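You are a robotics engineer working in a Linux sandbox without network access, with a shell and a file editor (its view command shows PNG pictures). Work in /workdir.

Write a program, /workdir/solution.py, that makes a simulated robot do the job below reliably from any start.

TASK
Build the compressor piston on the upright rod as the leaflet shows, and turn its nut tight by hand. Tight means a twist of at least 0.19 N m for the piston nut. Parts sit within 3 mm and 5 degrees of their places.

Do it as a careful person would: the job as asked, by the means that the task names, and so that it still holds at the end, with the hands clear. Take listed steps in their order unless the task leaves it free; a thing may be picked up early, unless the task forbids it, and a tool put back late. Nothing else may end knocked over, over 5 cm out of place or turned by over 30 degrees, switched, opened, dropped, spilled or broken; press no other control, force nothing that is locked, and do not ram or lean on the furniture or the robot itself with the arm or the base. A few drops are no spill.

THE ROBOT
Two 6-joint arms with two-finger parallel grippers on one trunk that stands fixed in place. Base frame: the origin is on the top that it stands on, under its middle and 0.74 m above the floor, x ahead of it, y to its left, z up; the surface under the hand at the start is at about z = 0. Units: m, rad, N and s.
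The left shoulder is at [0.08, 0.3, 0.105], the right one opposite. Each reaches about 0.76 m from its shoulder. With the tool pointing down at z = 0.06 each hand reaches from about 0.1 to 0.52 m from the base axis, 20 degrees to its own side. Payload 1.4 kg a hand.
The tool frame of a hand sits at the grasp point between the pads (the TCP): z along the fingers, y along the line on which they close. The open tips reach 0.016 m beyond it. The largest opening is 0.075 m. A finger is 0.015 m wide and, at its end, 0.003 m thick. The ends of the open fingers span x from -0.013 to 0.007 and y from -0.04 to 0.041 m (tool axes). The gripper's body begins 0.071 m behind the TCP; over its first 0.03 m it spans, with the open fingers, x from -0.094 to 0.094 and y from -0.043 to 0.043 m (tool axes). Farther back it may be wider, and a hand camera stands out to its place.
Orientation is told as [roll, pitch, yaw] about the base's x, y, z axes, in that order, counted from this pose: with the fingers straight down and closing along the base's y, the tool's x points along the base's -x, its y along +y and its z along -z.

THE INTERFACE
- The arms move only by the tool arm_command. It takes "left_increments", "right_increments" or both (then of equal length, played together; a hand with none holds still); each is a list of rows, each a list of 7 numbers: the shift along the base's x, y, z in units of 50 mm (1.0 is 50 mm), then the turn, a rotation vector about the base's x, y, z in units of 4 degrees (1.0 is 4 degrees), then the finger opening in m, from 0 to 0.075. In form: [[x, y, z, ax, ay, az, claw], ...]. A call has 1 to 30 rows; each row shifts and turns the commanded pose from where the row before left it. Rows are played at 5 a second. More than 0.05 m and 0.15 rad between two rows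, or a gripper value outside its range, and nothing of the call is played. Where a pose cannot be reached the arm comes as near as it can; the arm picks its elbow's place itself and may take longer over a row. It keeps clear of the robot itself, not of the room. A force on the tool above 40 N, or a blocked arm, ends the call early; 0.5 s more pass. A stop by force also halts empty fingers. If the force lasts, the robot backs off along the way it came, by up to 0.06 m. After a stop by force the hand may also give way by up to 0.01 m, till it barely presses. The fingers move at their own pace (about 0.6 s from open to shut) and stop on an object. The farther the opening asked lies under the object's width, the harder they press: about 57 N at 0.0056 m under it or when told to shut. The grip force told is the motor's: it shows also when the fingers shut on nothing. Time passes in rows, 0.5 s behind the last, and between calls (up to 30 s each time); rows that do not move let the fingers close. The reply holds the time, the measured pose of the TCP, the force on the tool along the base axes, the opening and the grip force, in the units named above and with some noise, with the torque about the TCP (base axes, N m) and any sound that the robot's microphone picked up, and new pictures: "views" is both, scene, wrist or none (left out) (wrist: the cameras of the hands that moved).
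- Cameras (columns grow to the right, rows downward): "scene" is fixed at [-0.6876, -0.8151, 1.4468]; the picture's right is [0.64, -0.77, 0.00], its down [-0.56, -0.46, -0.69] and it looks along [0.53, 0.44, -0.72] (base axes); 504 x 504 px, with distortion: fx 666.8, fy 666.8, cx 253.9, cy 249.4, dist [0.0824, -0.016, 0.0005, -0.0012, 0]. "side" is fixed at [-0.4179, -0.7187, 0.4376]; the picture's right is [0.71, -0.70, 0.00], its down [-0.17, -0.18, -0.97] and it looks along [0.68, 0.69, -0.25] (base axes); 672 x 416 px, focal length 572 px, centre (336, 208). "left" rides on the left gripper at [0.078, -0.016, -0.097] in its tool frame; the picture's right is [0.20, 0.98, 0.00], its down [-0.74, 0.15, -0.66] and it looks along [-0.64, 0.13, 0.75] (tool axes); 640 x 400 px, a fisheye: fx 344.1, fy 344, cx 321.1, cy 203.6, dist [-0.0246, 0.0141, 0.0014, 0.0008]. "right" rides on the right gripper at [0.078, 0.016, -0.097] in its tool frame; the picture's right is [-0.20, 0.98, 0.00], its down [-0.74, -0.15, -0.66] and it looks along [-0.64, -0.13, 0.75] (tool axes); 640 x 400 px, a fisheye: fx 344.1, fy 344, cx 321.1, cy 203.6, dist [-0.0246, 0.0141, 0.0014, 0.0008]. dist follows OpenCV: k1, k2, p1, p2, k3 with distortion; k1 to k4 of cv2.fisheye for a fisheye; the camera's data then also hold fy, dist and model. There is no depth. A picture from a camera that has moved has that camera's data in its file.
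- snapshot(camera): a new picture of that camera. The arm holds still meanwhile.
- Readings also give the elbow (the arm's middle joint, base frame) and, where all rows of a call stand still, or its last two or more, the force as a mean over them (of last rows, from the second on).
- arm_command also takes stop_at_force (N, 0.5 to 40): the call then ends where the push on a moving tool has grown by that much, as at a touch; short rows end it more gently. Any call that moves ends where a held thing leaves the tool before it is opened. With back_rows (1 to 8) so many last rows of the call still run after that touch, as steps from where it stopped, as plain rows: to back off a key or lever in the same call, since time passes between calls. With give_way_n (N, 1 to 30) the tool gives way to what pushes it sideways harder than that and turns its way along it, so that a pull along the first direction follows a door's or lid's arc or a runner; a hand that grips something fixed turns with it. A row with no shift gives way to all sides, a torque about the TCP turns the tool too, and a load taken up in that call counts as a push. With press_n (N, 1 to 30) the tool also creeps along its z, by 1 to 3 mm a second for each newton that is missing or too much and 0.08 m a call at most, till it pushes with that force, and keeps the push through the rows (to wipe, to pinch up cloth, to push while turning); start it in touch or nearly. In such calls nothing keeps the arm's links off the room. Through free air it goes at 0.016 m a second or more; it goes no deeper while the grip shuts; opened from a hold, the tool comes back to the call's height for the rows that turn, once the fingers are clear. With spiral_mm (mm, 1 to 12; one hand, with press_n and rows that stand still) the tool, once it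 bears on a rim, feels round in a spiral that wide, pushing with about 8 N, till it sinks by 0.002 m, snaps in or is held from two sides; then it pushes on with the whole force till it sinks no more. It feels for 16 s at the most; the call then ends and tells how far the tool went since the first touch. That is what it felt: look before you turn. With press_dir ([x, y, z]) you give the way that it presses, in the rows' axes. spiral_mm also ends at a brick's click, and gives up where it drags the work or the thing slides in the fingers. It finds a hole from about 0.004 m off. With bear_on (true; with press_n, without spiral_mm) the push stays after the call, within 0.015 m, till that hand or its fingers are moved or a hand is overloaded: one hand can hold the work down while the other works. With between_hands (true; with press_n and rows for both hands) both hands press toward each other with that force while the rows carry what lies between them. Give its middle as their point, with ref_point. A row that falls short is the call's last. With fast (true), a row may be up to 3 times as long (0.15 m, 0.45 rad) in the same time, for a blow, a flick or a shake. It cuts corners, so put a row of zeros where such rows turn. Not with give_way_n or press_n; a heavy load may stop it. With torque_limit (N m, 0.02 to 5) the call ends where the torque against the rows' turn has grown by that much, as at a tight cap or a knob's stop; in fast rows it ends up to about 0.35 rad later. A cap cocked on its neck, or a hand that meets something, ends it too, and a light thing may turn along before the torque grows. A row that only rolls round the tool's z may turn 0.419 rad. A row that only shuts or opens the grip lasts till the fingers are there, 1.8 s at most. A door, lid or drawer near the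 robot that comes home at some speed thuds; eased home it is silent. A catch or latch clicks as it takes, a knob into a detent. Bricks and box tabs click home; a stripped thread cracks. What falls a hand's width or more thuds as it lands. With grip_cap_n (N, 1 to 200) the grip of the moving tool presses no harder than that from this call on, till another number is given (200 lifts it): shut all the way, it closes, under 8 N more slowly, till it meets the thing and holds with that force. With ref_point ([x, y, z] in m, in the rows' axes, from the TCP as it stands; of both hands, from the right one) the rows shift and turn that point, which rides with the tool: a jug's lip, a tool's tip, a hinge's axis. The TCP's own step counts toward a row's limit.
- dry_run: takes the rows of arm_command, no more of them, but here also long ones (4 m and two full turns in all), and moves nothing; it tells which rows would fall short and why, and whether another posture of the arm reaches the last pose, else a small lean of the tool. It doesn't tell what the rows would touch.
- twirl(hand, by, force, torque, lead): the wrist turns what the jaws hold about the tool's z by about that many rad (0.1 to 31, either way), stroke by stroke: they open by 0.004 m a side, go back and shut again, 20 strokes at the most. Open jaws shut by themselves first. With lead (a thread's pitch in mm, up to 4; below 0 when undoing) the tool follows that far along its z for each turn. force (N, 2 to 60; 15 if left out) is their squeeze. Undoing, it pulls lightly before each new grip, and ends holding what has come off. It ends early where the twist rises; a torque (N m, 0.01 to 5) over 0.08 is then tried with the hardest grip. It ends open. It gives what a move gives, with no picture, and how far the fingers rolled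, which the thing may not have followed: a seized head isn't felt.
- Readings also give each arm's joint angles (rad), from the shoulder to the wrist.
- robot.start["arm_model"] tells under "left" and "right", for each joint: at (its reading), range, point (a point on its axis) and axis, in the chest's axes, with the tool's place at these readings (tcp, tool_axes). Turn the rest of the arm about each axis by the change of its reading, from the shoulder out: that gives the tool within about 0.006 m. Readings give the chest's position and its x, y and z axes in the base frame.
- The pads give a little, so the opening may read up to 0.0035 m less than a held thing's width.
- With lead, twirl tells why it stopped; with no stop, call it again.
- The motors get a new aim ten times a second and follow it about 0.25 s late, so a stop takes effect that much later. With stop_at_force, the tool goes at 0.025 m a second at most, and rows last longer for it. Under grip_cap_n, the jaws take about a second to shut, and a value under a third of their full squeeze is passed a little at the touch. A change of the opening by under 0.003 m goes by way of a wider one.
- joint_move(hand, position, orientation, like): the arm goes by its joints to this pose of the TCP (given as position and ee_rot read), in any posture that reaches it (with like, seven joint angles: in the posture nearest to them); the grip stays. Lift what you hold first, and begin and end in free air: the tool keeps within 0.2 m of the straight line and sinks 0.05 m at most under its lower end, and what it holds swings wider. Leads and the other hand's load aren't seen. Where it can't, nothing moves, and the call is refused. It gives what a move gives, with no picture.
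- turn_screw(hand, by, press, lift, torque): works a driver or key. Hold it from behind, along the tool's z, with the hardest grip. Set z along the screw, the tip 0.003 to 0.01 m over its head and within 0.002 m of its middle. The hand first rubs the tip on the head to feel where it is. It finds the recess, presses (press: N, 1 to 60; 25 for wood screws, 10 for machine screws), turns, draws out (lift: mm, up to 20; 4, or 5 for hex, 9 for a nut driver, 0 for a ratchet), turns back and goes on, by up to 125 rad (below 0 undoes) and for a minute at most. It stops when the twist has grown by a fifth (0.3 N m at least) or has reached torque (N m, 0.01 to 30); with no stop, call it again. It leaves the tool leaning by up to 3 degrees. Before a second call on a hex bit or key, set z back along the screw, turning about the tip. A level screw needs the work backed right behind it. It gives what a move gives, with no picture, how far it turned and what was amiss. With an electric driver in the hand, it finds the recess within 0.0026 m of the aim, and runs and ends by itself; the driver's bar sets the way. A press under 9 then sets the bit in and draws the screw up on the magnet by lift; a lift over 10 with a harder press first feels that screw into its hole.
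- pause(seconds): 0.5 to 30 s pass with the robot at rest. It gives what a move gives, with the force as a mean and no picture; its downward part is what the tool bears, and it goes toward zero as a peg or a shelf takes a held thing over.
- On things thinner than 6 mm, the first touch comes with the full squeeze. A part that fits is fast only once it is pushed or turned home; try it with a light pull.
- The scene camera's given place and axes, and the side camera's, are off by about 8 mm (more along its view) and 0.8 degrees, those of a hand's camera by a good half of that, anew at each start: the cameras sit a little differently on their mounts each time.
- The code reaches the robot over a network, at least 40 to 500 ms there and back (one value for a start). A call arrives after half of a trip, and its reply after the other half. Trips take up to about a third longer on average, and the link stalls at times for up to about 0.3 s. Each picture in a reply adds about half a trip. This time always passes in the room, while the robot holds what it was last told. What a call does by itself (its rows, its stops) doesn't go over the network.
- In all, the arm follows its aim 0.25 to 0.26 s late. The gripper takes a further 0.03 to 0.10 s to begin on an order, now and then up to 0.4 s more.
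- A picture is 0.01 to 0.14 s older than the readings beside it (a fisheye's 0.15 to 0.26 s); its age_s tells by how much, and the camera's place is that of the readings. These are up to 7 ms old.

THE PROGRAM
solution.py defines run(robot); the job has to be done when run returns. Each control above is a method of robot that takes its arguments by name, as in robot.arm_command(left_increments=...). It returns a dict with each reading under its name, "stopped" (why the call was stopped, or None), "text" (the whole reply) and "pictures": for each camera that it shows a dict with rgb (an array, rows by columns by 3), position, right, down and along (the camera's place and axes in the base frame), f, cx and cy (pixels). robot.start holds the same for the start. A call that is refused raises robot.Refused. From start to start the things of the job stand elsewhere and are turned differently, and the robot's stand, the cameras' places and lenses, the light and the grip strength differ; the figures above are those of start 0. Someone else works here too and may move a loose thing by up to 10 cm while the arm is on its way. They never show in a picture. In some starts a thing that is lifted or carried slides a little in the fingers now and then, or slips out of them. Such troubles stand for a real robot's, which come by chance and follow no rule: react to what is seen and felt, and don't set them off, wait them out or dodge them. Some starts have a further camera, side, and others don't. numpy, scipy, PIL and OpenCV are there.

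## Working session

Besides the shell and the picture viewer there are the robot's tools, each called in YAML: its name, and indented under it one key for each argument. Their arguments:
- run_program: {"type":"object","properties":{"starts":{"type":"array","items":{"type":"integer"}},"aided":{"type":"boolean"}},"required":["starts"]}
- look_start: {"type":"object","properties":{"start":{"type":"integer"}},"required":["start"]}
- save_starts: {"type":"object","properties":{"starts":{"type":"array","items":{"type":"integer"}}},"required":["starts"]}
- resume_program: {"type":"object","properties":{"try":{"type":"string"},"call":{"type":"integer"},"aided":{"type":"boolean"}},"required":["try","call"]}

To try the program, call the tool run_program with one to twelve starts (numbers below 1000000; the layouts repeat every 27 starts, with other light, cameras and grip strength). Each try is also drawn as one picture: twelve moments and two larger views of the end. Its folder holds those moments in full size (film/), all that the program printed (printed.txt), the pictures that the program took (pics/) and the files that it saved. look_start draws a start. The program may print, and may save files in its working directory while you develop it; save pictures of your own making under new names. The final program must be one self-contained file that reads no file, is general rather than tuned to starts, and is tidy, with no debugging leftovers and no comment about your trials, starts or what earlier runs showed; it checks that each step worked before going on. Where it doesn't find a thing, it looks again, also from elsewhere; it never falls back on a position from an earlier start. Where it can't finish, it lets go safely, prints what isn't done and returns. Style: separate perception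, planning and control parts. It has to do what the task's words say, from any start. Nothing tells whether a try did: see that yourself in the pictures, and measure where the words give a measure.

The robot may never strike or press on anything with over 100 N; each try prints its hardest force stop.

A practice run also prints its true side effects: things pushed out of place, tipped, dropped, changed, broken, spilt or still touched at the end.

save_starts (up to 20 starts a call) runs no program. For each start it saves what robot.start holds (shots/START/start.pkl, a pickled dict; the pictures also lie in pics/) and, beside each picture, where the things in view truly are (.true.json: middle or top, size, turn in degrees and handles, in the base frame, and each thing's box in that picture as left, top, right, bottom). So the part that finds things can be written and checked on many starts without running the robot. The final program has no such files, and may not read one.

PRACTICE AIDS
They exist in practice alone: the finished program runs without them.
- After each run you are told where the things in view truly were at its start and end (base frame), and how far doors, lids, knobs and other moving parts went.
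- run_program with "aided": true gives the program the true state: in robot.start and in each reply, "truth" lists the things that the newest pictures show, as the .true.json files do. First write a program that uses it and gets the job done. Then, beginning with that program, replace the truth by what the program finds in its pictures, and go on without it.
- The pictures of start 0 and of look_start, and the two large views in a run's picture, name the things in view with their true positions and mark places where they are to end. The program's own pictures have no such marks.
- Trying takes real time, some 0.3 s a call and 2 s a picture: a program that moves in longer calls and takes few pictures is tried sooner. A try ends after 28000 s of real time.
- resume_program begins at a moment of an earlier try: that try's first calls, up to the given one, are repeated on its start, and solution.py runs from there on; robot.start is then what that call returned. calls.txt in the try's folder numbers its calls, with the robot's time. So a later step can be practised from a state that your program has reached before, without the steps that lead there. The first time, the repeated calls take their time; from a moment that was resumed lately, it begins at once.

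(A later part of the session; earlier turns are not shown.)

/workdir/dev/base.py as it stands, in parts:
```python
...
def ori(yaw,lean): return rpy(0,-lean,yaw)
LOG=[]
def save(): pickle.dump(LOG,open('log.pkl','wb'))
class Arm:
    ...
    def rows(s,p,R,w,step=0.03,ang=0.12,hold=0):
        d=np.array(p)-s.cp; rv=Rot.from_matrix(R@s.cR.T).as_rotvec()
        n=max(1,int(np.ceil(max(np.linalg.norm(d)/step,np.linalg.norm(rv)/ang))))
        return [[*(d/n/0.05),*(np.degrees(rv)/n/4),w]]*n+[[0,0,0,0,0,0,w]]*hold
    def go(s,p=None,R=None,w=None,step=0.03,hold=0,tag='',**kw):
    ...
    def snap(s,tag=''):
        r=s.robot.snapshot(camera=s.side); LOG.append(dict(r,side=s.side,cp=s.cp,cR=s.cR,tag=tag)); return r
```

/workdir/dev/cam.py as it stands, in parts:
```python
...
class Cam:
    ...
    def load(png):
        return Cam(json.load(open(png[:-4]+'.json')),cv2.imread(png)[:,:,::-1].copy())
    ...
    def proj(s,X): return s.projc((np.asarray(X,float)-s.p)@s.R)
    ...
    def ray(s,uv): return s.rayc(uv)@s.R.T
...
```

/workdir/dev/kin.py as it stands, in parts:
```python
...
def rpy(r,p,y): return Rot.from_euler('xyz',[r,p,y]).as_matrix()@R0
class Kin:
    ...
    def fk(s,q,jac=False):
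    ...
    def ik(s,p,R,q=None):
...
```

View /workdir/dev/t.png

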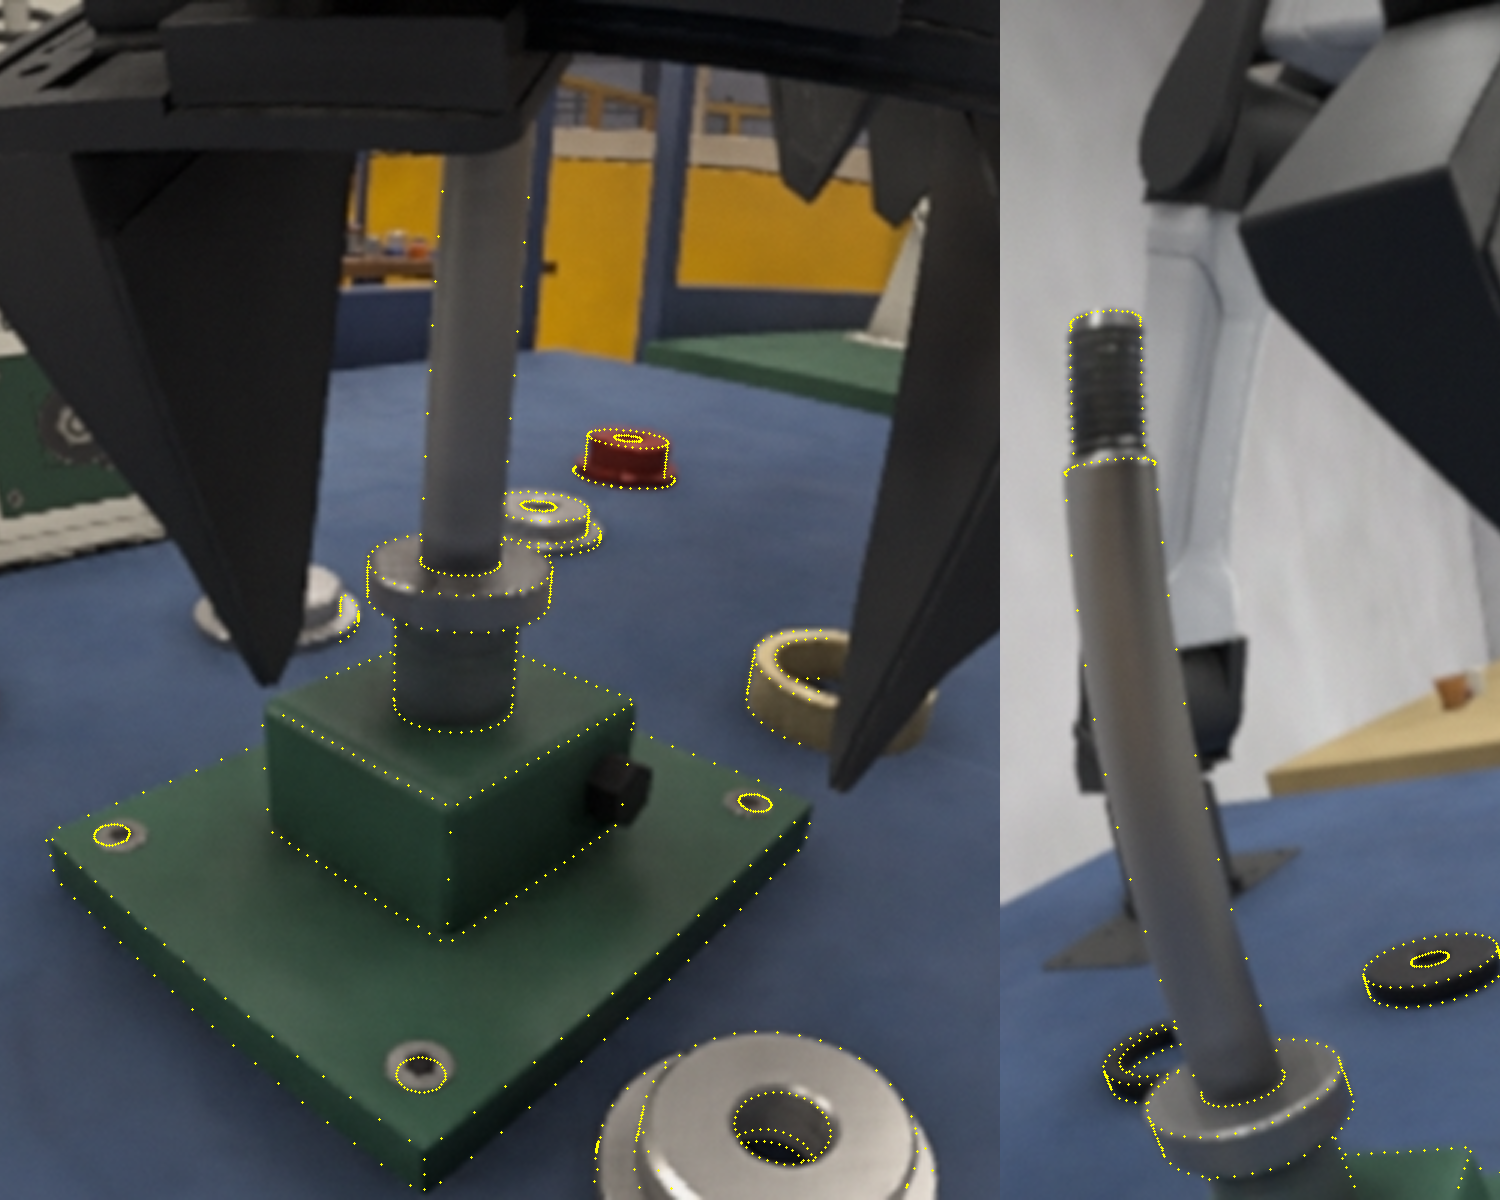

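```bash
cd /workdir; cat > dev/errm.py <<'E'
import sys,pickle; sys.path.insert(0,'dev')
from shapes import *
from kin import Kin,rpy
from scipy.optimize import least_squares
np.set_printoptions(precision=2,suppress=True,linewidth=200)
L=pickle.load(open('runs/004_start0/log.pkl','rb')); PS=pickle.load(open('dev/poses004b.pkl','rb'))
for side in ('left','right'):
    k=Kin(L[0]['arm_model'][side]); rows=[]
    for i,s,p,R,_ in PS:
        if s!=side or i==0: continue
        c=Cam(L[i]['pictures'][s]); q=np.array(L[i][s+'_joint angles'])[[0,1,3,4,5,6]]
        tp,tR,J,P=k.fk(q,True); rp=np.array(L[i][s+'_position']); rR=rpy(*L[i][s+'_ee_rot'])
        if not rows: print('mount',rR.T@(c.p-rp)*1000,(rR.T@c.R).round(3).tolist())
        # gravity torques
        ms=[(1.4,(P[1]+P[2])/2,1),(1.0,(P[2]+P[3])/2,2),(.45,P[4],3),(.4,P[5],4),(.6,(P[5]*2+tp)/3,5)]
        tau=np.array([sum(J[3:,j]@np.cross(x-P[j],[0,0,-9.81*m]) for m,x,l in ms if l>=j) for j in range(6)])
        Jc=np.vstack([np.cross(J[3:].T,c.p-P).T,J[3:]])
        e=np.r_[p+[0,0,0.0012]-c.p,Rot.from_matrix(R@c.R.T).as_rotvec()]
        rows.append((i,e,Jc,rR,tau,(tp-rp)*1000))
    print(side,'fk err',np.abs([r[5] for r in rows]).max(0))
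    W=np.r_[[1/.0005]*3,[1/np.radians(.15)]*3]
    for mode in (0,1):
        A=[];b=[]
        for i,e,Jc,rR,tau,_ in rows:
            M=np.zeros((6,6)); M[:3,:3]=rR; M[3:,3:]=rR
            A.append(np.c_[Jc,M,Jc*tau*mode]*W[:,None]); b.append(e*W)
        A=np.vstack(A); b=np.concatenate(b); pr=np.r_[[.03]*6,[.003]*3,[.006]*3,[.01]*6]
        x=np.linalg.solve(A.T@A+np.diag(1/pr**2),A.T@b); r=(b-A@x).reshape(-1,6)/W*np.r_[[1000]*3,[57.3]*3]
        print(' q',np.degrees(x[:6]),'m',x[6:9]*1000,np.degrees(x[9:12]),'c',np.degrees(x[12:]),'rms',r.std(0))
    for row,rr in zip(rows,r): print('  ',row[0],rr,row[4])
E
python3 dev/errm.py
```

```text
mount [ 78.27 -15.88 -96.05] [[0.202, -0.739, -0.643], [0.979, 0.153, 0.132], [0.0, -0.657, 0.754]]
left fk err [0.6  0.53 0.6 ]
 q [ 0.24  0.12  0.62 -0.72 -0.63 -2.32] m [-0.54 -0.43 -1.29] [-0.1  -0.48  0.1 ] c [0. 0. 0. 0. 0. 0.] rms [0.65 0.53 0.93 0.18 0.09 0.27]
 q [ 0.24 -0.15 -0.13 -0.65 -0.6  -2.32] m [-0.45 -0.51 -0.56] [-0.06 -0.49  0.1 ] c [ 0.    0.03  0.11  0.18  0.14 -0.01] rms [0.69 0.53 0.91 0.15 0.1  0.27]
   67 [-0.13 -0.63 -0.3  -0.01  0.13  0.26] [ 0.    7.51  5.07  0.25  0.   -0.  ]
   68 [ 0.42 -0.18  0.1  -0.01  0.1   0.16] [ 0.    7.9   5.11  0.29 -0.    0.  ]
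   69 [ 0.93  0.72  0.48  0.1  -0.1  -0.33] [ 0.    6.44  5.56  0.86  0.   -0.  ]
   70 [ 0.64  0.18  0.55  0.11 -0.13 -0.18] [0.   6.93 5.7  0.87 0.   0.  ]
   71 [ 0.11 -0.49  0.41  0.13 -0.11 -0.18] [ 0.    7.31  5.57  0.88  0.   -0.  ]
   72 [-0.71  0.38 -1.56  0.02  0.07  0.03] [ 0.    7.33  5.36  0.57 -0.1  -0.  ]
   73 [-0.34  0.48 -1.72 -0.05  0.04 -0.09] [ 0.    7.68  5.27  0.48 -0.07 -0.  ]
   74 [-0.82 -0.86  0.24  0.08 -0.01 -0.14] [ 0.    5.46  5.4   0.58 -0.01  0.  ]
   75 [ 0.55 -0.5   0.75 -0.05 -0.13 -0.08] [0.   7.51 5.24 0.46 0.06 0.  ]
   83 [-1.34  0.51  1.18 -0.42 -0.11  0.67] [ 0.    7.69  4.93  0.11 -0.07 -0.  ]
mount [ 78.26  15.43 -96.38] [[-0.204, -0.738, -0.643], [0.979, -0.154, -0.134], [-0.0, -0.657, 0.754]]
right fk err [0.25 0.34 0.4 ]
 q [ 0.97 -1.    1.57 -2.15  0.14  2.14] m [ 5.18  4.68 -0.4 ] [ 0.92  0.01 -0.01] c [0. 0. 0. 0. 0. 0.] rms [1.32 0.8  0.85 0.14 0.13 0.19]
 q [ 1.03 -0.98  4.12 -2.31  0.17  2.2 ] m [ 5.29  4.51 -0.81] [ 0.92 -0.02 -0.01] c [ 0.    0.   -0.47  0.17  0.87  0.01] rms [1.17 0.8  0.64 0.18 0.09 0.19]
   4 [-0.86  0.66 -0.44  0.25  0.09 -0.19] [ 0.    3.7   5.05  0.25  0.   -0.  ]
   5 [ 0.27  0.34 -0.14  0.2   0.15 -0.26] [ 0.    3.72  5.03  0.26  0.   -0.  ]
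   6 [ 0.86 -0.71  0.45 -0.29 -0.01  0.17] [ 0.    1.97  5.66  0.87  0.   -0.  ]
   7 [ 0.47 -0.62  0.21 -0.26  0.02  0.25] [ 0.    2.53  5.69  0.87  0.   -0.  ]
   8 [-0.26 -0.28  0.4  -0.24 -0.12  0.2 ] [ 0.    2.95  5.53  0.87  0.   -0.  ]
   9 [-1.1   1.34  0.91  0.   -0.11  0.05] [0.   3.78 5.26 0.47 0.06 0.  ]
   10 [-0.25  1.31  0.67  0.02 -0.11  0.04] [0.   3.44 5.2  0.44 0.07 0.  ]
   11 [-0.29 -0.52  0.24 -0.02 -0.04 -0.35] [ 0.    5.46  4.93  0.19 -0.02 -0.  ]
   12 [-0.6   0.74  0.04  0.03 -0.   -0.01] [ 0.    5.41  4.99  0.17 -0.03 -0.  ]
   13 [-0.52  0.43  0.06  0.24  0.09 -0.3 ] [ 0.    3.26  5.08  0.25 -0.01 -0.  ]
   14 [ 0.59 -0.64 -1.3  -0.23 -0.01 -0.15] [ 0.    3.21  5.21  0.43 -0.07 -0.  ]
   15 [-2.74  0.56 -1.11  0.03 -0.08  0.07] [ 0.    3.63  5.1   0.33 -0.03  0.  ]
   79 [ 2.54 -1.3  -0.62  0.01 -0.16  0.11] [ 0.    7.61  5.61  0.81  0.29 -0.  ]
```

```bash
cd /workdir; cat > dev/t1.py <<'E'
import sys,pickle; sys.path.insert(0,'dev')
from shapes import *
L=pickle.load(open('runs/004_start0/log.pkl','rb'))
ims=[]
for i in (83,80):
    im=L[i]['pictures']['left']['rgb'][::-1,::-1][:280,90:590]
    im=(np.clip(im/140.,0,1)**0.8*255).astype(np.uint8)[:,:,::-1]
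    im=cv2.resize(im,None,fx=2.5,fy=2.5,interpolation=cv2.INTER_CUBIC)
    for x in range(100,590,50):
        X=int((x-90+.5)*2.5); cv2.putText(im,str(x),(X-12,690),0,0.45,(0,0,255),1)
        for y in range(0,280,50): cv2.drawMarker(im,(X,int((y+.5)*2.5)),(0,0,255),0,7)
    for y in range(0,280,50): cv2.putText(im,str(y),(0,int(y*2.5)+12),0,0.45,(0,0,255),1)
    ims.append(im)
cv2.imwrite('dev/t.png',np.vstack(ims))
im=L[79]['pictures']['right']['rgb'][::-1,::-1][0:260,170:400]; im2=L[84]['pictures']['right']['rgb'][::-1,::-1][0:260,100:330]
im=(np.clip(np.hstack([im,im2])/140.,0,1)**0.8*255).astype(np.uint8)[:,:,::-1]
cv2.imwrite('dev/t2.png',cv2.resize(im,None,fx=2.5,fy=2.5,interpolation=cv2.INTER_CUBIC))
E
python3 dev/t1.py
```

```text
(no output)
```

View /workdir/dev/t.png

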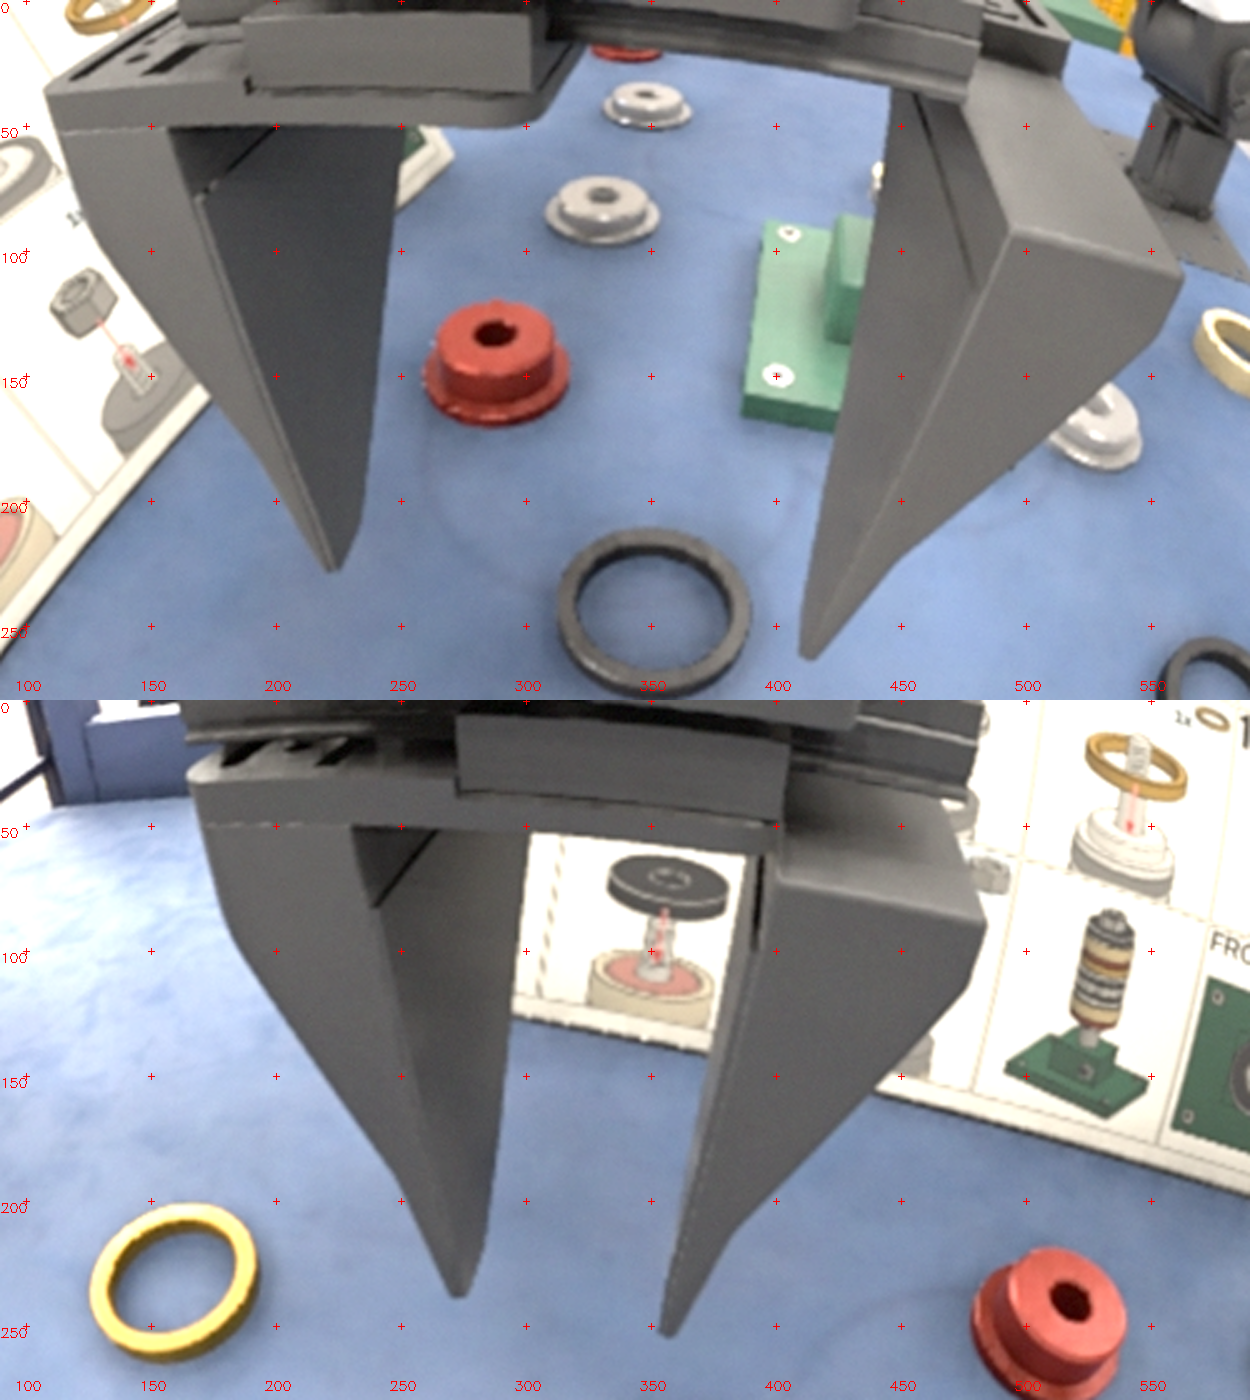

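View /workdir/dev/t2.png

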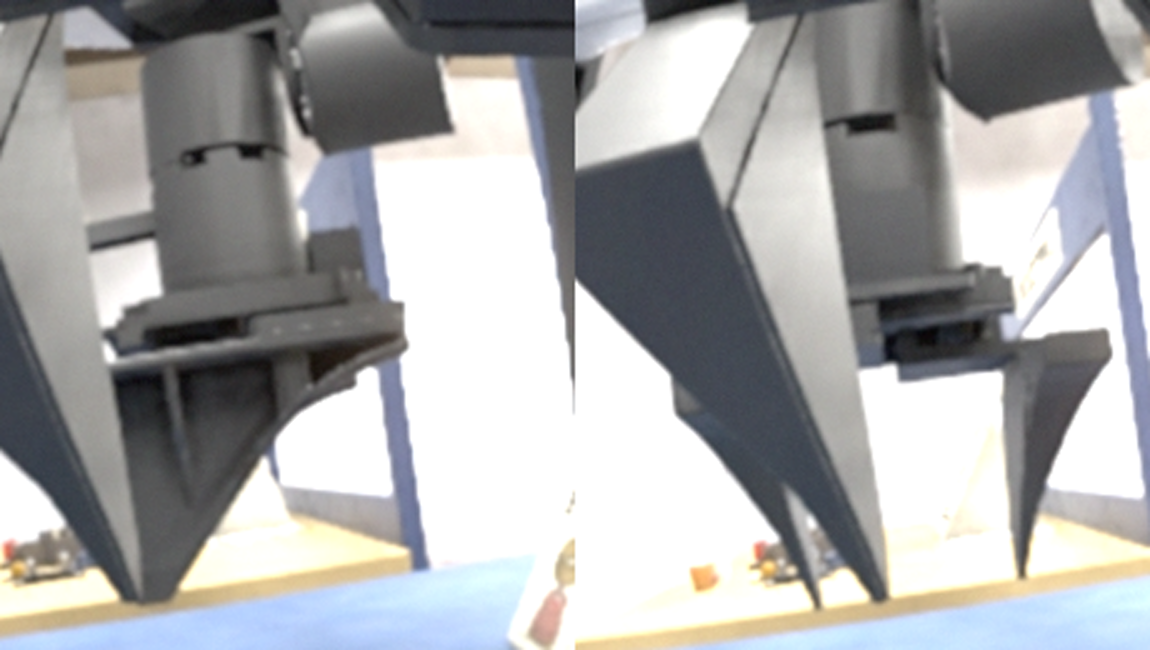

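```bash
cd /workdir; cat > dev/fing.py <<'E'
import sys,pickle; sys.path.insert(0,'dev')
from shapes import *
from kin import rpy
from scipy.optimize import least_squares
np.set_printoptions(precision=1,suppress=True,linewidth=200)
L=pickle.load(open('runs/004_start0/log.pkl','rb'))
c=Cam(L[83]['pictures']['left'])
ms=[(rpy(*r['left_ee_rot']).T@(np.array(r['pictures']['left']['position'])-r['left_position']),rpy(*r['left_ee_rot']).T@Cam(r['pictures']['left']).R) for r in L if 'left' in r.get('pictures',{})]
print(np.array([m[0] for m in ms]).mean(0)*1000,np.array([m[0] for m in ms]).std(0)*1000); Rm=Rot.from_matrix([m[1] for m in ms]).mean().as_matrix(); print(Rm.round(4).tolist())
c.p=np.array([m[0] for m in ms]).mean(0)+np.array([-.5,-.45,-.8])/1000; c.R=Rot.from_rotvec(np.radians([-.08,-.48,.1])).as_matrix()@Rm
V={'A1':((109,36),(165,31)),'A2':((131,100),(183,97)),'A3':((194,186),(249,192)),'A4':((221,228),(270.5,238)),'A5':((226,227),(276,237.5)),'A6':((234,207),(283,218)),'A8':((300,36),(400,49)),'A9':((189,37),(272,36)),'A10':((170,80),(240,83)),
'B1':((562,110),(483,89)),'B2':((494,93),(402,69)),'B3':((553,133),(475,117)),'B4':((449,223),(383,212)),'B5':((416,262),(360,254)),'B6':((410,261),(354,253)),'B7':((478,113),(394,99))}
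for k,(a,b) in V.items():
    sg=1 if k[0]=='A' else -1
    f=lambda x:np.r_[c.proj(x+[0,sg*.0375,0])-(np.array([639,399])-a),c.proj(x+[0,sg*.01515,0])-(np.array([639,399])-b)]
    r=least_squares(f,[0,0,0.],x_scale=1e-3); print(k,r.x*1000,r.fun)
# side view
PS={(i,s):(p,R) for i,s,p,R,e in pickle.load(open('dev/poses004b.pkl','rb'))}
cr=Cam(L[79]['pictures']['right']); cr.p,cr.R=PS[79,'right']
pl,Rl=PS[83,'left']
from kin import Kin
k=Kin(L[0]['arm_model']['left']); q=np.array(L[79]['left_joint angles'])[[0,1,3,4,5,6]]
tp,tR=k.fk(q+np.radians([0.24,0.12,0.62,-0.72,-0.63,-2.32])); tp=tp-[0,0,.0012]
for name,(x,y),yy in [('tip a',(140,602),-.0375),('tip b',(174,600),-.0375),('knee',(283,418),-.0375),('far low',(407,348),-.045),('far up',(403,303),-.045),('plate',(120,380),-.06),('cyl l',(160,280),0),('cyl r',(305,265),0),('cyl top',(145,65),0),('motor',(450,130),0),('motor2',(320,152),0),('blk',(360,232),0)]:
    u=np.array([639-(170+x/2.5-.5),399-(y/2.5-.5)]); d=tR.T@cr.ray(u); o=tR.T@(cr.p-tp); print(name,(o+d*(yy-o[1])/d[1])*1000)
E
python3 dev/fing.py
```

```text
[ 78.2 -15.9 -96.1] [0.3 0.1 0.2]
[[0.202, -0.7391, -0.6425], [0.9794, 0.1526, 0.1323], [0.0003, -0.656, 0.7547]]
A1 [  0.9  27.2 -66.9] [-0.1 -0.4  0.   0.4]
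A2 [ -0.9  28.1 -42.2] [-0.   2.4  0.1 -2.2]
A3 [ 4.2  8.4 -7.4] [-0.2  1.5  0.2 -1.4]
A4 [ 4.3  3.2 18.6] [ 0.  -0.2 -0.   0.2]
A5 [ 3.8  0.9 18. ] [ 0.1 -0.5 -0.1  0.5]
A6 [-5.2  0.1 15.7] [ 0.2 -1.2 -0.2  1.2]
A8 [  6.4 -35.2 -67. ] [ 0.1 -1.3 -0.2  1.3]
A9 [  5.9  -6.1 -66.7] [ 0.   0.4  0.  -0.3]
A10 [  5.2   4.1 -52.9] [ 0.  -0.4 -0.   0.4]
B1 [  6.9 -25.5 -60.7] [-0.1  0.4  0.1 -0.4]
B2 [  7.3  -5.9 -61.5] [-0.7  3.   0.5 -3. ]
B3 [  8.4 -25.2 -53.9] [ 0.3 -1.  -0.2  0.9]
B4 [  6.8  -8.1 -11.5] [-0.1  0.5  0.1 -0.5]
B5 [ 5.8 -3.3 16.6] [ 0.  -0.2 -0.   0.2]
B6 [ 5.5 -0.9 17. ] [ 0.  -0.2 -0.   0.2]
B7 [  2.5  -5.4 -51.2] [ 0.1 -0.5 -0.1  0.5]
tip a [  5.9 -37.5  11. ]
tip b [ -5.6 -37.5  12.1]
knee [-50.7 -37.5 -42.5]
far low [-94.2 -45.  -59.9]
far up [-95.2 -45.  -75.3]
plate [ -0.5 -60.  -60.1]
cyl l [ -14.4    0.  -103.4]
cyl r [ -70.3    0.  -102.1]
cyl top [ -16.2    0.  -196.2]
motor [-137.6    0.  -154.9]
motor2 [ -82.3    0.  -148.5]
blk [ -93.6    0.  -113.2]
```

```bash
cd /workdir; cat > dev/exp1.py <<'E'
OFF={'left':np.radians([0.24,0.12,0.62,-0.72,-0.63,-2.32]),'right':np.radians([0.97,-1.,1.57,-2.15,0.14,2.14])}
TIP=np.array([0.0055,0,0.016]); ROD=np.array([0.285,-0.0498,0]); UP=np.array([0,0,1.])
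class TArm(Arm):
    def __init__(s,robot,side):
        super().__init__(robot,side); s.k=Kin(MODEL[side])
    @property
    def q(s): return np.array(s.r[s.side+'_joint angles'])[[0,1,3,4,5,6]]
    def true(s):
        a,A=s.k.fk(s.q); b,B=s.k.fk(s.q+OFF[s.side]); R=B@A.T@s.R
        return s.p+b-a+R@TIP,R
    def aim(s,tip,R):
        q=s.k.ik(tip-R@TIP,R,s.q); return s.k.fk(q-OFF[s.side])
    def to(s,tip,R,w=None,fix=0,tol=0.0006,**kw):
        tip=np.array(tip,float); p,Q=s.aim(tip,R); s.go(p,Q,w,**kw)
        for i in range(fix):
            t,T=s.true()
            if np.abs(t-tip).max()<tol: break
            s.go(s.cp+(tip-t),Rot.from_rotvec(Rot.from_matrix(R@T.T).as_rotvec()*0.7).as_matrix()@s.cR,tag='fix')
        t,T=s.true(); print('     tip',t,'e',np.round((t-tip)*1000,1),np.degrees(Rot.from_matrix(T@R.T).as_rotvec()).round(1))
def near(r,xy):
    return [(t['name'],t['centre'],t['tilt'],t['yaw'],t['foot_top_z']) for t in r.get('truth',[]) if np.hypot(*(np.array(t['centre'][:2])-xy[:2]))<0.03]
def pick(a,xy,h,lean,az=None):
    az=a.az(xy) if az is None else az; R=ori(az,lean); f=np.array([np.cos(az),np.sin(az),0]); c=np.array([*xy,0])-0.001*f
    a.to(c+0.21*UP,R,0.075); a.to(c+(h+0.035)*UP,R,fix=1,views='wrist')
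    a.to(c+h*UP,R,step=0.01,fix=2); a.go(hold=1,views='wrist'); a.go(w=0,hold=2,tag='close')
    t,T=a.true(); print('  closed at',(t-c)*1000)
    a.to(c+0.21*UP,R,views='wrist'); print(near(a.r,c)); return np.array([*xy,0])-t,az
def place(a,off,az0,lean,seat,obs):
    az=a.az(ROD); R=ori(az,lean); off=Rot.from_euler('z',az-az0).as_matrix()@off
    a.to(ROD+0.195*UP-off,R); a.to(ROD+0.178*UP-off,R,step=0.01,fix=3); a.snap(); print(near(LOG[-1],ROD)); obs.snap()
    z=0.178
    while z>seat-0.003:
        z=max(z-0.012,seat-0.0031); a.go(a.cp-[0,0,0.012 if z>seat-0.003 else 0.006],step=0.003,tag='down'); t,T=a.true(); print('     bottom',(t+off-ROD)*1000)
    obs.snap(); print(near(LOG[-1],ROD)); a.go(w=0.075,hold=1,views='wrist'); print(near(a.r,ROD))
    a.to(ROD+0.21*UP-0.03*np.array([np.cos(az),np.sin(az),0]),R); obs.snap(); print(near(LOG[-1],ROD))
def watch(a):
    az=a.az(ROD); a.to(ROD+0.14*UP-0.13*np.array([np.cos(az),np.sin(az),0]),ori(az,0.6),0.075)
def run(robot):
    global MODEL
    MODEL=robot.start['arm_model']
    LOG.append(dict(robot.start,side='start'))
    L=TArm(robot,'left'); Rr=TArm(robot,'right')
    for a in (L,Rr): a.go([0.38,a.base[1],0.15],ori(0,0.6))
    try:
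        watch(Rr)
        off,az=pick(L,(0.418,0.012),0.012,0.73); place(L,off,az,0.73,0.066,Rr); watch(L)
        off,az=pick(Rr,(0.256,-0.178),0.006,0.73,0.3); place(Rr,off,az,0.73,0.071,L)
        off,az=pick(Rr,(0.408,-0.235),0.0065,0.6); place(Rr,off,az,0.6,0.086,L); watch(Rr)
        off,az=pick(L,(0.349,0.096),0.001,0.6); place(L,off,az,0.6,0.091,Rr)
    finally: save()
E
(cat dev/base.py; sed -n '/^class Kin/,/^if __name/p' dev/kin.py | head -n -1; cat dev/exp1.py) > solution.py
```

```text
(no output)
```

run_program:
  starts: [0]
  aided: true

```text
start 0: the program ran to its end; ended at 149 s after 114 calls; force stops 2, the hardest at 40 N; side effects: none; picture: runs/005_start0/film.png
truly, at the start (base frame, m): tall carrier middle [0.418, 0.012, 0.01], turned -158.0 degrees; rider band middle [0.256, -0.178, 0.007], turned 163.0 degrees; short carrier middle [0.2, -0.024, 0.007], turned -172.0 degrees; sealing ring middle [0.168, 0.098, 0.004], turned 91.0 degrees; short carrier middle [0.406, -0.105, 0.007], turned 146.0 degrees; sealing ring middle [0.349, 0.096, 0.004], turned -121.0 degrees; short carrier middle [0.408, -0.235, 0.007], turned -79.0 degrees; breaker ring middle [0.394, 0.267, 0.004], turned -23.0 degrees; tall carrier middle [0.44, -0.346, 0.01], turned -171.0 degrees; rider band middle [0.089, -0.103, 0.007], turned 33.0 degrees; end plate middle [0.244, 0.16, 0.005], turned 91.0 degrees; piston nut middle [0.225, -0.311, 0.007], turned 5.0 degrees; leaflet middle [0.61, 0.054, 0.133], turned -97.0 degrees
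truly, at the end (base frame, m): tall carrier middle [0.285, -0.05, 0.076], turned -176.0 degrees; rider band middle [0.375, -0.147, 0.007], turned -141.0 degrees; short carrier middle [0.2, -0.024, 0.007], turned -172.0 degrees; sealing ring middle [0.168, 0.098, 0.004], turned 91.0 degrees; short carrier middle [0.411, -0.1, 0.007], turned 148.0 degrees; sealing ring middle [0.285, -0.05, 0.076], turned -138.0 degrees; short carrier middle [0.456, -0.234, 0.007], turned -75.0 degrees; breaker ring middle [0.394, 0.267, 0.004], turned -23.0 degrees; tall carrier middle [0.44, -0.346, 0.01], turned -171.0 degrees; rider band middle [0.089, -0.103, 0.007], turned 33.0 degrees; end plate middle [0.244, 0.16, 0.005], turned 91.0 degrees; piston nut middle [0.225, -0.311, 0.007], turned 5.0 degrees; leaflet middle [0.61, 0.054, 0.133], turned -97.0 degrees
[  0.5497   0.3812 165.9161]
104 down l t 136.0 cmd [ 0.2833 -0.0429  0.1757] err [-0.5 -0.1 -1.6] rot [ 0.54 -0.12 -0.01] F [1.7, -1.5, 1.8] T [0.06, 0.04, 0.0] w 0.0505 57.0  ['stops so far: 2, the hardest at 40 N']
     bottom [  0.4125   0.3862 155.5091]
105 down l t 137.6 cmd [ 0.2833 -0.0429  0.1637] err [-0.2 -0.2 -2. ] rot [ 0.54 -0.12 -0.01] F [-0.3, -0.2, 0.8] T [0.01, -0.01, 0.01] w 0.0505 57.2  ['stops so far: 2, the hardest at 40 N']
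     bottom [  0.6232   0.423  143.0962]
106 down l t 139.3 cmd [ 0.2833 -0.0429  0.1517] err [-1.2 -0.3 -2.2] rot [ 0.59 -0.09 -0.13] F [0.0, -0.1, 0.7] T [0.06, 0.0, 0.01] w 0.0505 57.0  ['stops so far: 2, the hardest at 40 N']
     bottom [ -0.4784   0.4668 130.8863]
107 down l t 140.9 cmd [ 0.2833 -0.0429  0.1397] err [-0.8 -0.9 -1.4] rot [ 0.4  -0.22 -0.13] F [0.1, -0.8, 1.5] T [0.04, -0.03, -0.02] w 0.0505 56.7  ['stops so far: 2, the hardest at 40 N']
     bottom [ -0.126   -0.0595 119.7047]
108 down l t 142.5 cmd [ 0.2833 -0.0429  0.1277] err [-0.8  0.  -1.7] rot [ 0.37 -0.18 -0.04] F [0.4, -1.3, 0.3] T [-0.01, 0.01, 0.06] w 0.0505 57.1  ['stops so far: 2, the hardest at 40 N']
     bottom [ -0.2155   0.9721 107.413 ]
109 down l t 144.0 cmd [ 0.2833 -0.0429  0.1157] err [-0.6 -0.2  0.2] rot [ 0.26 -0.32 -0.01] F [-0.7, -0.4, -0.1] T [-0.03, -0.01, 0.01] w 0.0505 57.2  ['stops so far: 2, the hardest at 40 N']
     bottom [-0.0463  0.8557 97.3396]
110 down l t 145.2 cmd [ 0.2833 -0.0429  0.1097] err [-0.9  0.   1.2] rot [ 0.14 -0.35 -0.04] F [0.1, -0.1, 0.0] T [0.02, -0.02, 0.03] w 0.0505 57.3  ['stops so far: 2, the hardest at 40 N']
     bottom [-0.3756  1.0764 92.358 ]
[('tall carrier', [0.285, -0.05, 0.076], 0, -176.0, [0.066, 0.086]), ('sealing ring', [0.284, -0.049, 0.093], 1, -143.0, [0.089, 0.098])]
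112  l t 146.6 cmd [ 0.2833 -0.0429  0.1097] err [-0.8 -0.6  1.4] rot [-0.09 -0.22 -0.15] F [0.4, -0.1, 0.1] T [0.04, 0.01, 0.04] w 0.0753 0.1  ['stops so far: 2, the hardest at 40 N']
[('tall carrier', [0.285, -0.05, 0.076], 0, -176.0, [0.066, 0.086]), ('sealing ring', [0.285, -0.05, 0.076], 0, -138.0, [0.072, 0.08])]
113  l t 148.4 cmd [ 0.2669 -0.0186  0.2295] err [-0.3  0.8 -3.4] rot [ 0.04 -0.13 -0.2 ] F [-0.4, 1.6, -2.3] T [0.0, -0.01, 0.01] w 0.0753 0.1  ['stops so far: 2, the hardest at 40 N']
     tip [ 0.2685 -0.0237  0.2066] e [-0.3  0.9 -3.4] [ 0.  -0.1 -0.2]
[('tall carrier', [0.285, -0.05, 0.076], 0, -176.0, [0.066, 0.086]), ('sealing ring', [0.285, -0.05, 0.076], 0, -138.0, [0.072, 0.08])]
```

```bash
cd /workdir; cat runs/005_start0/printed.txt | sed 's/cmd \[[^]]*\]//; s/ t [0-9.]* //; s/  */ /g' | cut -c1-170 | grep -v ' fix ' | head -110
```

```text
1 l err [ 0.4 -0.5 -0.9] rot [ 0. 0.29 -0.17] F [0.3, -0.2, -1.0] T [-0.01, 0.0, 0.03] w 0.075 0.0 
2 r err [0.5 0.2 0.5] rot [0.19 0.17 0.13] F [1.0, 1.2, 1.6] T [-0.04, 0.03, -0.01] w 0.0751 0.1 
3 r err [-1. 1.7 0.9] rot [0.12 0.06 0.09] F [-0.1, -0.2, -1.7] T [0.06, -0.04, -0.02] w 0.0751 0.1 
 tip [ 0.197 -0.1448 0.141 ] e [-1. 1.7 1. ] [0.1 0.1 0.1]
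4 l err [1.2 0.3 1.5] rot [ 0.05 -0.24 0.5 ] F [-1.6, 2.3, -1.8] T [-0.02, 0.01, 0.01] w 0.075 0.1 
 tip [0.4185 0.013 0.2115] e [1.3 0.3 1.5] [ 0. -0.2 0.5]
5 l err [-0.8 0.8 3.7] rot [ 0.12 -0.29 0.46] F [-0.1, -0.2, 1.2] T [0.04, 0.08, 0.02] w 0.075 0.0 
 tip [0.4174 0.0114 0.0463] e [ 0.2 -1.3 -0.7] [-0.1 -0. -0.3]
7 l err [-1.2 -0.5 3.2] rot [-0.02 -0.05 -0.22] F [0.6, 0.4, 0.1] T [-0.02, 0.02, -0.03] w 0.075 0.0 
 tip [0.4175 0.012 0.0118] e [ 0.3 -0.6 -0.2] [-0.1 -0.1 0.1]
10 l err [-0.1 -1.2 2.7] rot [-0.21 -0.3 0.01] F [-0.2, 0.8, -0.3] T [0.03, 0.01, -0.04] w 0.075 0.1 
11 close l err [-0.3 -1.2 2.7] rot [-0.18 -0.18 -0.2 ] F [0.1, 0.2, -0.1] T [0.0, 0.01, 0.0] w 0.0389 56.8 
 closed at [ 0.0097 -0.5966 11.8084]
12 l err [-1.5 2.6 -1.9] rot [ 0.38 0.37 -0.32] F [-1.5, 0.5, -1.8] T [-0.06, -0.04, -0.02] w 0.0389 56.9 
 tip [0.4156 0.0153 0.2081] e [-1.6 2.7 -1.9] [ 0.4 0.4 -0.3]
[('tall carrier', [0.415, 0.016, 0.207], 1, -158.0, [0.196, 0.217])]
13 l err [ 0.7 0.4 -5.3] rot [ 0.72 0.77 -0.26] F [0.2, -0.9, 0.0] T [0.03, 0.02, 0.03] w 0.0389 57.4 
 tip [ 0.2847 -0.0489 0.2013] e [ 0.4 0.6 -5.5] [ 0.7 0.8 -0.3]
14 l err [ 0.1 0.8 -4.4] rot [ 0.67 0.74 -0.2 ] F [0.5, -0.7, 0.6] T [0.01, 0.0, 0.0] w 0.0389 56.8 
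 tip [ 0.2841 -0.0497 0.1899] e [-0.2 -0.1 0.1] [0.3 0.1 0.1]
[('tall carrier', [0.283, -0.05, 0.186], 1, -176.0, [0.175, 0.196])]
19 down l err [-0.2 1.5 -5.5] rot [1.18 1.04 0.02] F [1.3, -0.1, -0.9] T [0.01, -0.03, -0.01] w 0.0389 57.0 
 bottom [ 0.2445 -0.6399 167.6474]
20 down l err [ 0. 1.3 -4.9] rot [ 1.23 0.97 -0.02] F [1.0, 0.6, 0.1] T [0.0, 0.0, 0.01] w 0.0389 56.4 
 bottom [ 0.3797 -0.7043 156.231 ]
21 down l err [0.1 1.8 3.5] rot [ 0.17 -0.01 0.13] F [0.9, 0.9, 2.5] T [0.05, 0.0, 0.04] w 0.0389 57.0 
 bottom [ 0.7104 -0.4096 152.798 ]
22 down l err [ 0.3 1.8 -0.5] rot [0.57 0.12 0.19] F [-0.3, 0.1, -0.8] T [0.03, -0.02, 0.0] w 0.0389 57.2 
 bottom [ 0.7831 -0.1418 136.7435]
23 down l err [ 0.3 1.7 -0.5] rot [0.57 0.12 0.19] F [-0.3, 0.0, 0.9] T [0.03, 0.02, -0.03] w 0.0389 56.8 
 bottom [ 0.6979 -0.1107 124.7435]
24 down l err [ 0.5 1.5 -0.2] rot [0.75 0.26 0.19] F [-0.9, -0.5, -0.3] T [0.01, 0.02, 0.03] w 0.0389 57.3 
 bottom [ 0.7832 -0.1361 113.0207]
25 down l err [ 0.2 1.3 -0.4] rot [0.57 0.12 0.19] F [0.6, -0.1, 0.6] T [0.03, -0.02, 0.0] w 0.0389 56.6 
 bottom [ 0.4298 -0.2483 100.8626]
26 down l err [-0.3 0.7 0.6] rot [0.43 0.02 0.08] F [0.7, -0.3, 0.1] T [0.02, 0.0, -0.01] w 0.0389 56.8 
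 bottom [-0.1351 -0.7656 89.9028]
27 down l err [ 0.2 1.2 -0.4] rot [0.43 0.02 0.19] F [0.2, 0.1, -0.3] T [-0.03, 0.03, -0.01] w 0.0389 57.2 
 bottom [ 0.2885 -0.1208 76.9309]
28 down l err [0.4 1.3 0.3] rot [0.43 0.02 0.19] F [0.3, -1.2, -0.3] T [0.0, 0.02, -0.02] w 0.0389 56.0 
 bottom [ 0.451 0.0381 71.6449]
[('tall carrier', [0.285, -0.05, 0.08], 1, -176.0, [0.069, 0.09])]
30 l err [ 0.2 0.5 -0.8] rot [ 0.22 -0.08 -0.08] F [0.0, -1.2, 0.5] T [0.02, 0.02, -0.01] w 0.0748 0.0 
[('tall carrier', [0.285, -0.05, 0.076], 0, -176.0, [0.066, 0.086])]
31 l err [ 0.3 0.2 -3.4] rot [ 0.34 0.02 -0.14] F [-0.2, 0.4, -1.1] T [-0.01, -0.04, -0.02] w 0.0748 0.1 
 tip [ 0.2691 -0.0243 0.2066] e [ 0.3 0.3 -3.4] [ 0.3 0. -0.1]
[('tall carrier', [0.285, -0.05, 0.076], 0, -176.0, [0.066, 0.086])]
33 l err [ 0.2 -0.3 -0.1] rot [ 0.03 -0.02 0.02] F [0.0, -0.9, 0.5] T [0.04, 0.01, -0.01] w 0.0748 0.1 
 tip [0.2149 0.0592 0.1399] e [ 0.2 -0.3 -0.1] [ 0. -0. 0.]
34 r err [-0.9 1.1 -1.6] rot [0.09 0.2 0.4 ] F [0.3, 0.6, -1.1] T [-0.02, 0.0, 0.0] w 0.0751 0.1 
 tip [ 0.2541 -0.1771 0.2084] e [-0.9 1.2 -1.6] [0.1 0.2 0.4]
35 r err [-0.1 1.4 2.8] rot [ 0.27 -0.16 -0.2 ] F [-0.3, 0.7, 1.5] T [-0.01, 0.05, -0.02] w 0.0751 0.1 
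 tip [ 0.2544 -0.1793 0.0392] e [-0.7 -1. -1.8] [ 0. 0.2 -0.1]
37 r err [0.7 0.9 1. ] rot [0.15 0.04 0.05] F [0.5, 0.2, 1.1] T [-0.01, 0.03, -0.01] w 0.0751 0.1 
 tip [ 0.2555 -0.1779 0.0065] e [0.5 0.4 0.5] [ 0.1 0.1 -0.1]
40 r err [1.6 1.6 2.2] rot [ 0.35 0.12 -0.06] F [0.0, 0.3, -0.1] T [0.03, 0.04, -0.04] w 0.0751 0.1 
41 close r err [1.1 1.2 1.6] rot [-0. -0.07 -0.11] F [1.1, 0.8, 0.4] T [-0.01, 0.03, -0.02] w 0.0002 43.6 
 closed at [-0.0539 -0.2106 5.9156]
42 r err [ 1.5 0.7 -203.8] rot [-0.22 -0.09 -0.17] F [0.1, -0.3, 0.6] T [0.05, 0.0, -0.01] w 0.0002 44.0 ["right hand out of reach, approached as far as the arm can: row 
 tip [ 0.2552 -0.1788 0.0059] e [ 0.1 -0.5 -204.1] [-0.2 -0.1 -0.2]
[]
43 r err [ 0.4 -2.1 -1.1] rot [-0.17 -0.02 -0.3 ] F [-0.3, -1.1, -1.7] T [0.05, -0.01, -0.02] w 0.0002 44.1 
 tip [ 0.2849 -0.0529 0.1998] e [ 0.5 -2.1 -1.1] [-0.2 -0. -0.3]
44 r err [ 1.4 -0.9 -0.2] rot [-0.47 0.23 -0.24] F [0.5, 1.1, 1.2] T [-0.04, 0.05, -0.05] w 0.0002 44.1 
 tip [ 0.2849 -0.0506 0.1844] e [0.5 0.2 0.5] [0.1 0.1 0.2]
[('tall carrier', [0.285, -0.05, 0.076], 0, -176.0, [0.066, 0.086])]
48 down r err [ 1.8 -0.1 0.2] rot [-0.14 0.29 0.06] F [0.0, 0.4, 0.9] T [-0.04, 0.0, 0.0] w 0.0002 43.7 
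 bottom [ 0.2641 0.8272 166.4 ]
49 down r err [ 1.4 -1.1 9.4] rot [ 0.81 -0.62 -0.02] F [-2.5, -1.3, 4.4] T [-0.02, 0.05, -0.01] w 0.0002 44.0 
 bottom [ 0.0663 0.007 163.769 ]
50 down r err [ 1.1 -0.8 20.8] rot [ 2.15 -1.97 0. ] F [-3.8, -3.3, 8.2] T [-0.02, 0.01, -0.03] w 0.0002 43.8 
 bottom [ 0.037 0.5813 163.4617]
51 down r err [ 0.9 -0.2 29.4] rot [ 3.02 -2.8 0.04] F [-6.3, -6.3, 12.6] T [-0.03, 0.04, 0.03] w 0.0002 43.8 
 bottom [ -0.0352 1.3474 160.2643]
52 down r err [ 1.4 -0.5 40.5] rot [ 3.83 -3.53 -0. ] F [-9.1, -9.2, 17.8] T [-0.04, 0.05, 0.05] w 0.0002 43.5 
 bottom [ 0.6217 1.2115 159.5408]
53 down r err [ 2.7 1.3 55.9] rot [ 6.21 -5.51 -0.01] F [-0.7, -0.1, 1.3] T [-0.02, -0.01, 0.03] w 0.0002 43.6 stopped in row 5 (right hand): the force on the tool passed
 bottom [ 2.2604 3.5142 163.5417]
54 down r err [ 2.4 2.6 11.6] rot [ 1.16 -1.2 -0.1 ] F [-2.3, -2.7, 5.6] T [0.01, 0.03, 0.01] w 0.0002 43.9 ['stops so far: 1, the hardest at 40 N']
 bottom [ 4.8315 6.3341 163.5052]
55 down r err [ 8.4 10.3 16.7] rot [ 2.97 -2.88 0. ] F [0.3, -0.7, 2.6] T [0.02, 0.02, 0.01] w 0.0002 43.7 ['stops so far: 1, the hardest at 40 N']
 bottom [ 10.8544 14.3424 157.2508]
56 down r err [12.7 13.1 24.7] rot [ 4.25 -4.12 -0.19] F [-0.7, -0.6, 7.0] T [-0.02, 0.06, -0.02] w 0.0002 44.1 ['stops so far: 1, the hardest at 40 N']
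 bottom [ 15.2576 17.3195 153.6998]
57 down r err [14.3 15. 29.1] rot [ 4.77 -4.66 -0.1 ] F [0.1, -0.6, 6.6] T [-0.07, 0.03, 0.02] w 0.0002 43.3 ['stops so far: 1, the hardest at 40 N']
 bottom [ 16.8625 19.3007 152.3117]
[('tall carrier', [0.285, -0.05, 0.076], 0, -176.0, [0.066, 0.086])]
59 r err [ 3. 2. -1.3] rot [-0.46 -0.01 -0. ] F [-0.7, 1.1, -0.2] T [0.04, -0.01, 0.03] w 0.0745 0.1 ['stops so far: 1, the hardest at 40 N']
[('tall carrier', [0.285, -0.05, 0.076], 0, -176.0, [0.066, 0.086])]
60 r err [ 0.1 -0.3 -5. ] rot [-0.83 0.25 0.21] F [0.3, -2.1, -1.3] T [0.02, -0.01, 0.05] w 0.0745 0.0 ['stops so far: 1, the hardest at 40 N']
 tip [ 0.265 -0.0726 0.2048] e [ 0. -0.5 -5.2] [-0.8 0.2 0.2]
[('tall carrier', [0.285, -0.05, 0.076], 0, -176.0, [0.066, 0.086])]
62 r err [-0.1 -0.3 -4.3] rot [-0.31 0.64 0.4 ] F [-1.3, -0.9, -2.3] T [0.01, -0.02, 0.02] w 0.0745 0.1 ['stops so far: 1, the hardest at 40 N']
 tip [ 0.4067 -0.2355 0.2056] e [-0.3 -0.3 -4.4] [-0.3 0.6 0.4]
63 r err [ 0.8 0.8 -1.5] rot [-0.19 0.55 0.29] F [-0.1, 1.0, 0.4] T [-0.02, 0.01, -0.01] w 0.0745 0.1 ['stops so far: 1, the hardest at 40 N']
 tip [ 0.4064 -0.2344 0.0385] e [-0.6 0.8 -3. ] [-0.1 0.7 0.1]
65 r err [ 1.1 2.1 -3.3] rot [-0.19 0.55 0.29] F [-1.0, -0.7, 1.1] T [0.0, 0.04, 0.02] w 0.0745 0.1 ['stops so far: 1, the hardest at 40 N']
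 tip [ 0.4072 -0.2351 0.0069] e [0.1 0.1 0.4] [-0.1 0.3 0. ]
68 r err [ 1.5 2.7 -5.8] rot [-0.37 1.21 0.26] F [-0.8, 0.0, -0.8] T [0.0, -0.02, -0.01] w 0.0745 0.1 ['stops so far: 1, the hardest at 40 N']
69 close r err [ 1. 1.8 -5.2] rot [-0.32 0.98 0.26] F [1.1, 0.7, 0.5] T [-0.01, 0.01, 0.04] w 0.0 43.9 ['stops so far: 1, the hardest at 40 N']
 closed at [-0.3845 -0.8324 7.3992]
70 r err [-0.2 -0.9 -3.4] rot [-0.13 0.74 -0.05] F [-1.0, -0.1, -1.7] T [0.03, -0.03, -0.02] w 0.0 43.4 ['stops so far: 1, the hardest at 40 N']
 tip [ 0.4066 -0.2361 0.2065] e [-0.4 -0.9 -3.5] [-0.1 0.7 -0. ]
[]
71 r err [-1.5 0.2 -4.9] rot [-0.73 0.65 0.31] F [1.8, 0.6, 0.8] T [-0.03, 0.02, 0.0] w 0.0 44.0 ['stops so far: 1, the hardest at 40 N']
 tip [ 0.2829 -0.0514 0.1973] e [-1.7 -0. -5.1] [-0.7 0.6 0.3]
72 r err [-0.1 1.5 -4.4] rot [-0.76 0.62 0.17] F [0.5, -0.2, 1.2] T [0.0, 0.02, -0.01] w 0.0 43.3 ['stops so far: 1, the hardest at 40 N']
 tip [ 0.2845 -0.0513 0.1852] e [ 0. 0.2 -0.2] [-0.2 0.1 0.1]
[('tall carrier', [0.285, -0.05, 0.076], 0, -176.0, [0.066, 0.086])]
76 down r err [ 0.3 1.9 -4.7] rot [-0.8 0.56 0.14] F [0.4, 0.6, 0.3] T [-0.01, 0.0, 0.03] w 0.0 43.7 ['stops so far: 1, the hardest at 40 N']
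```

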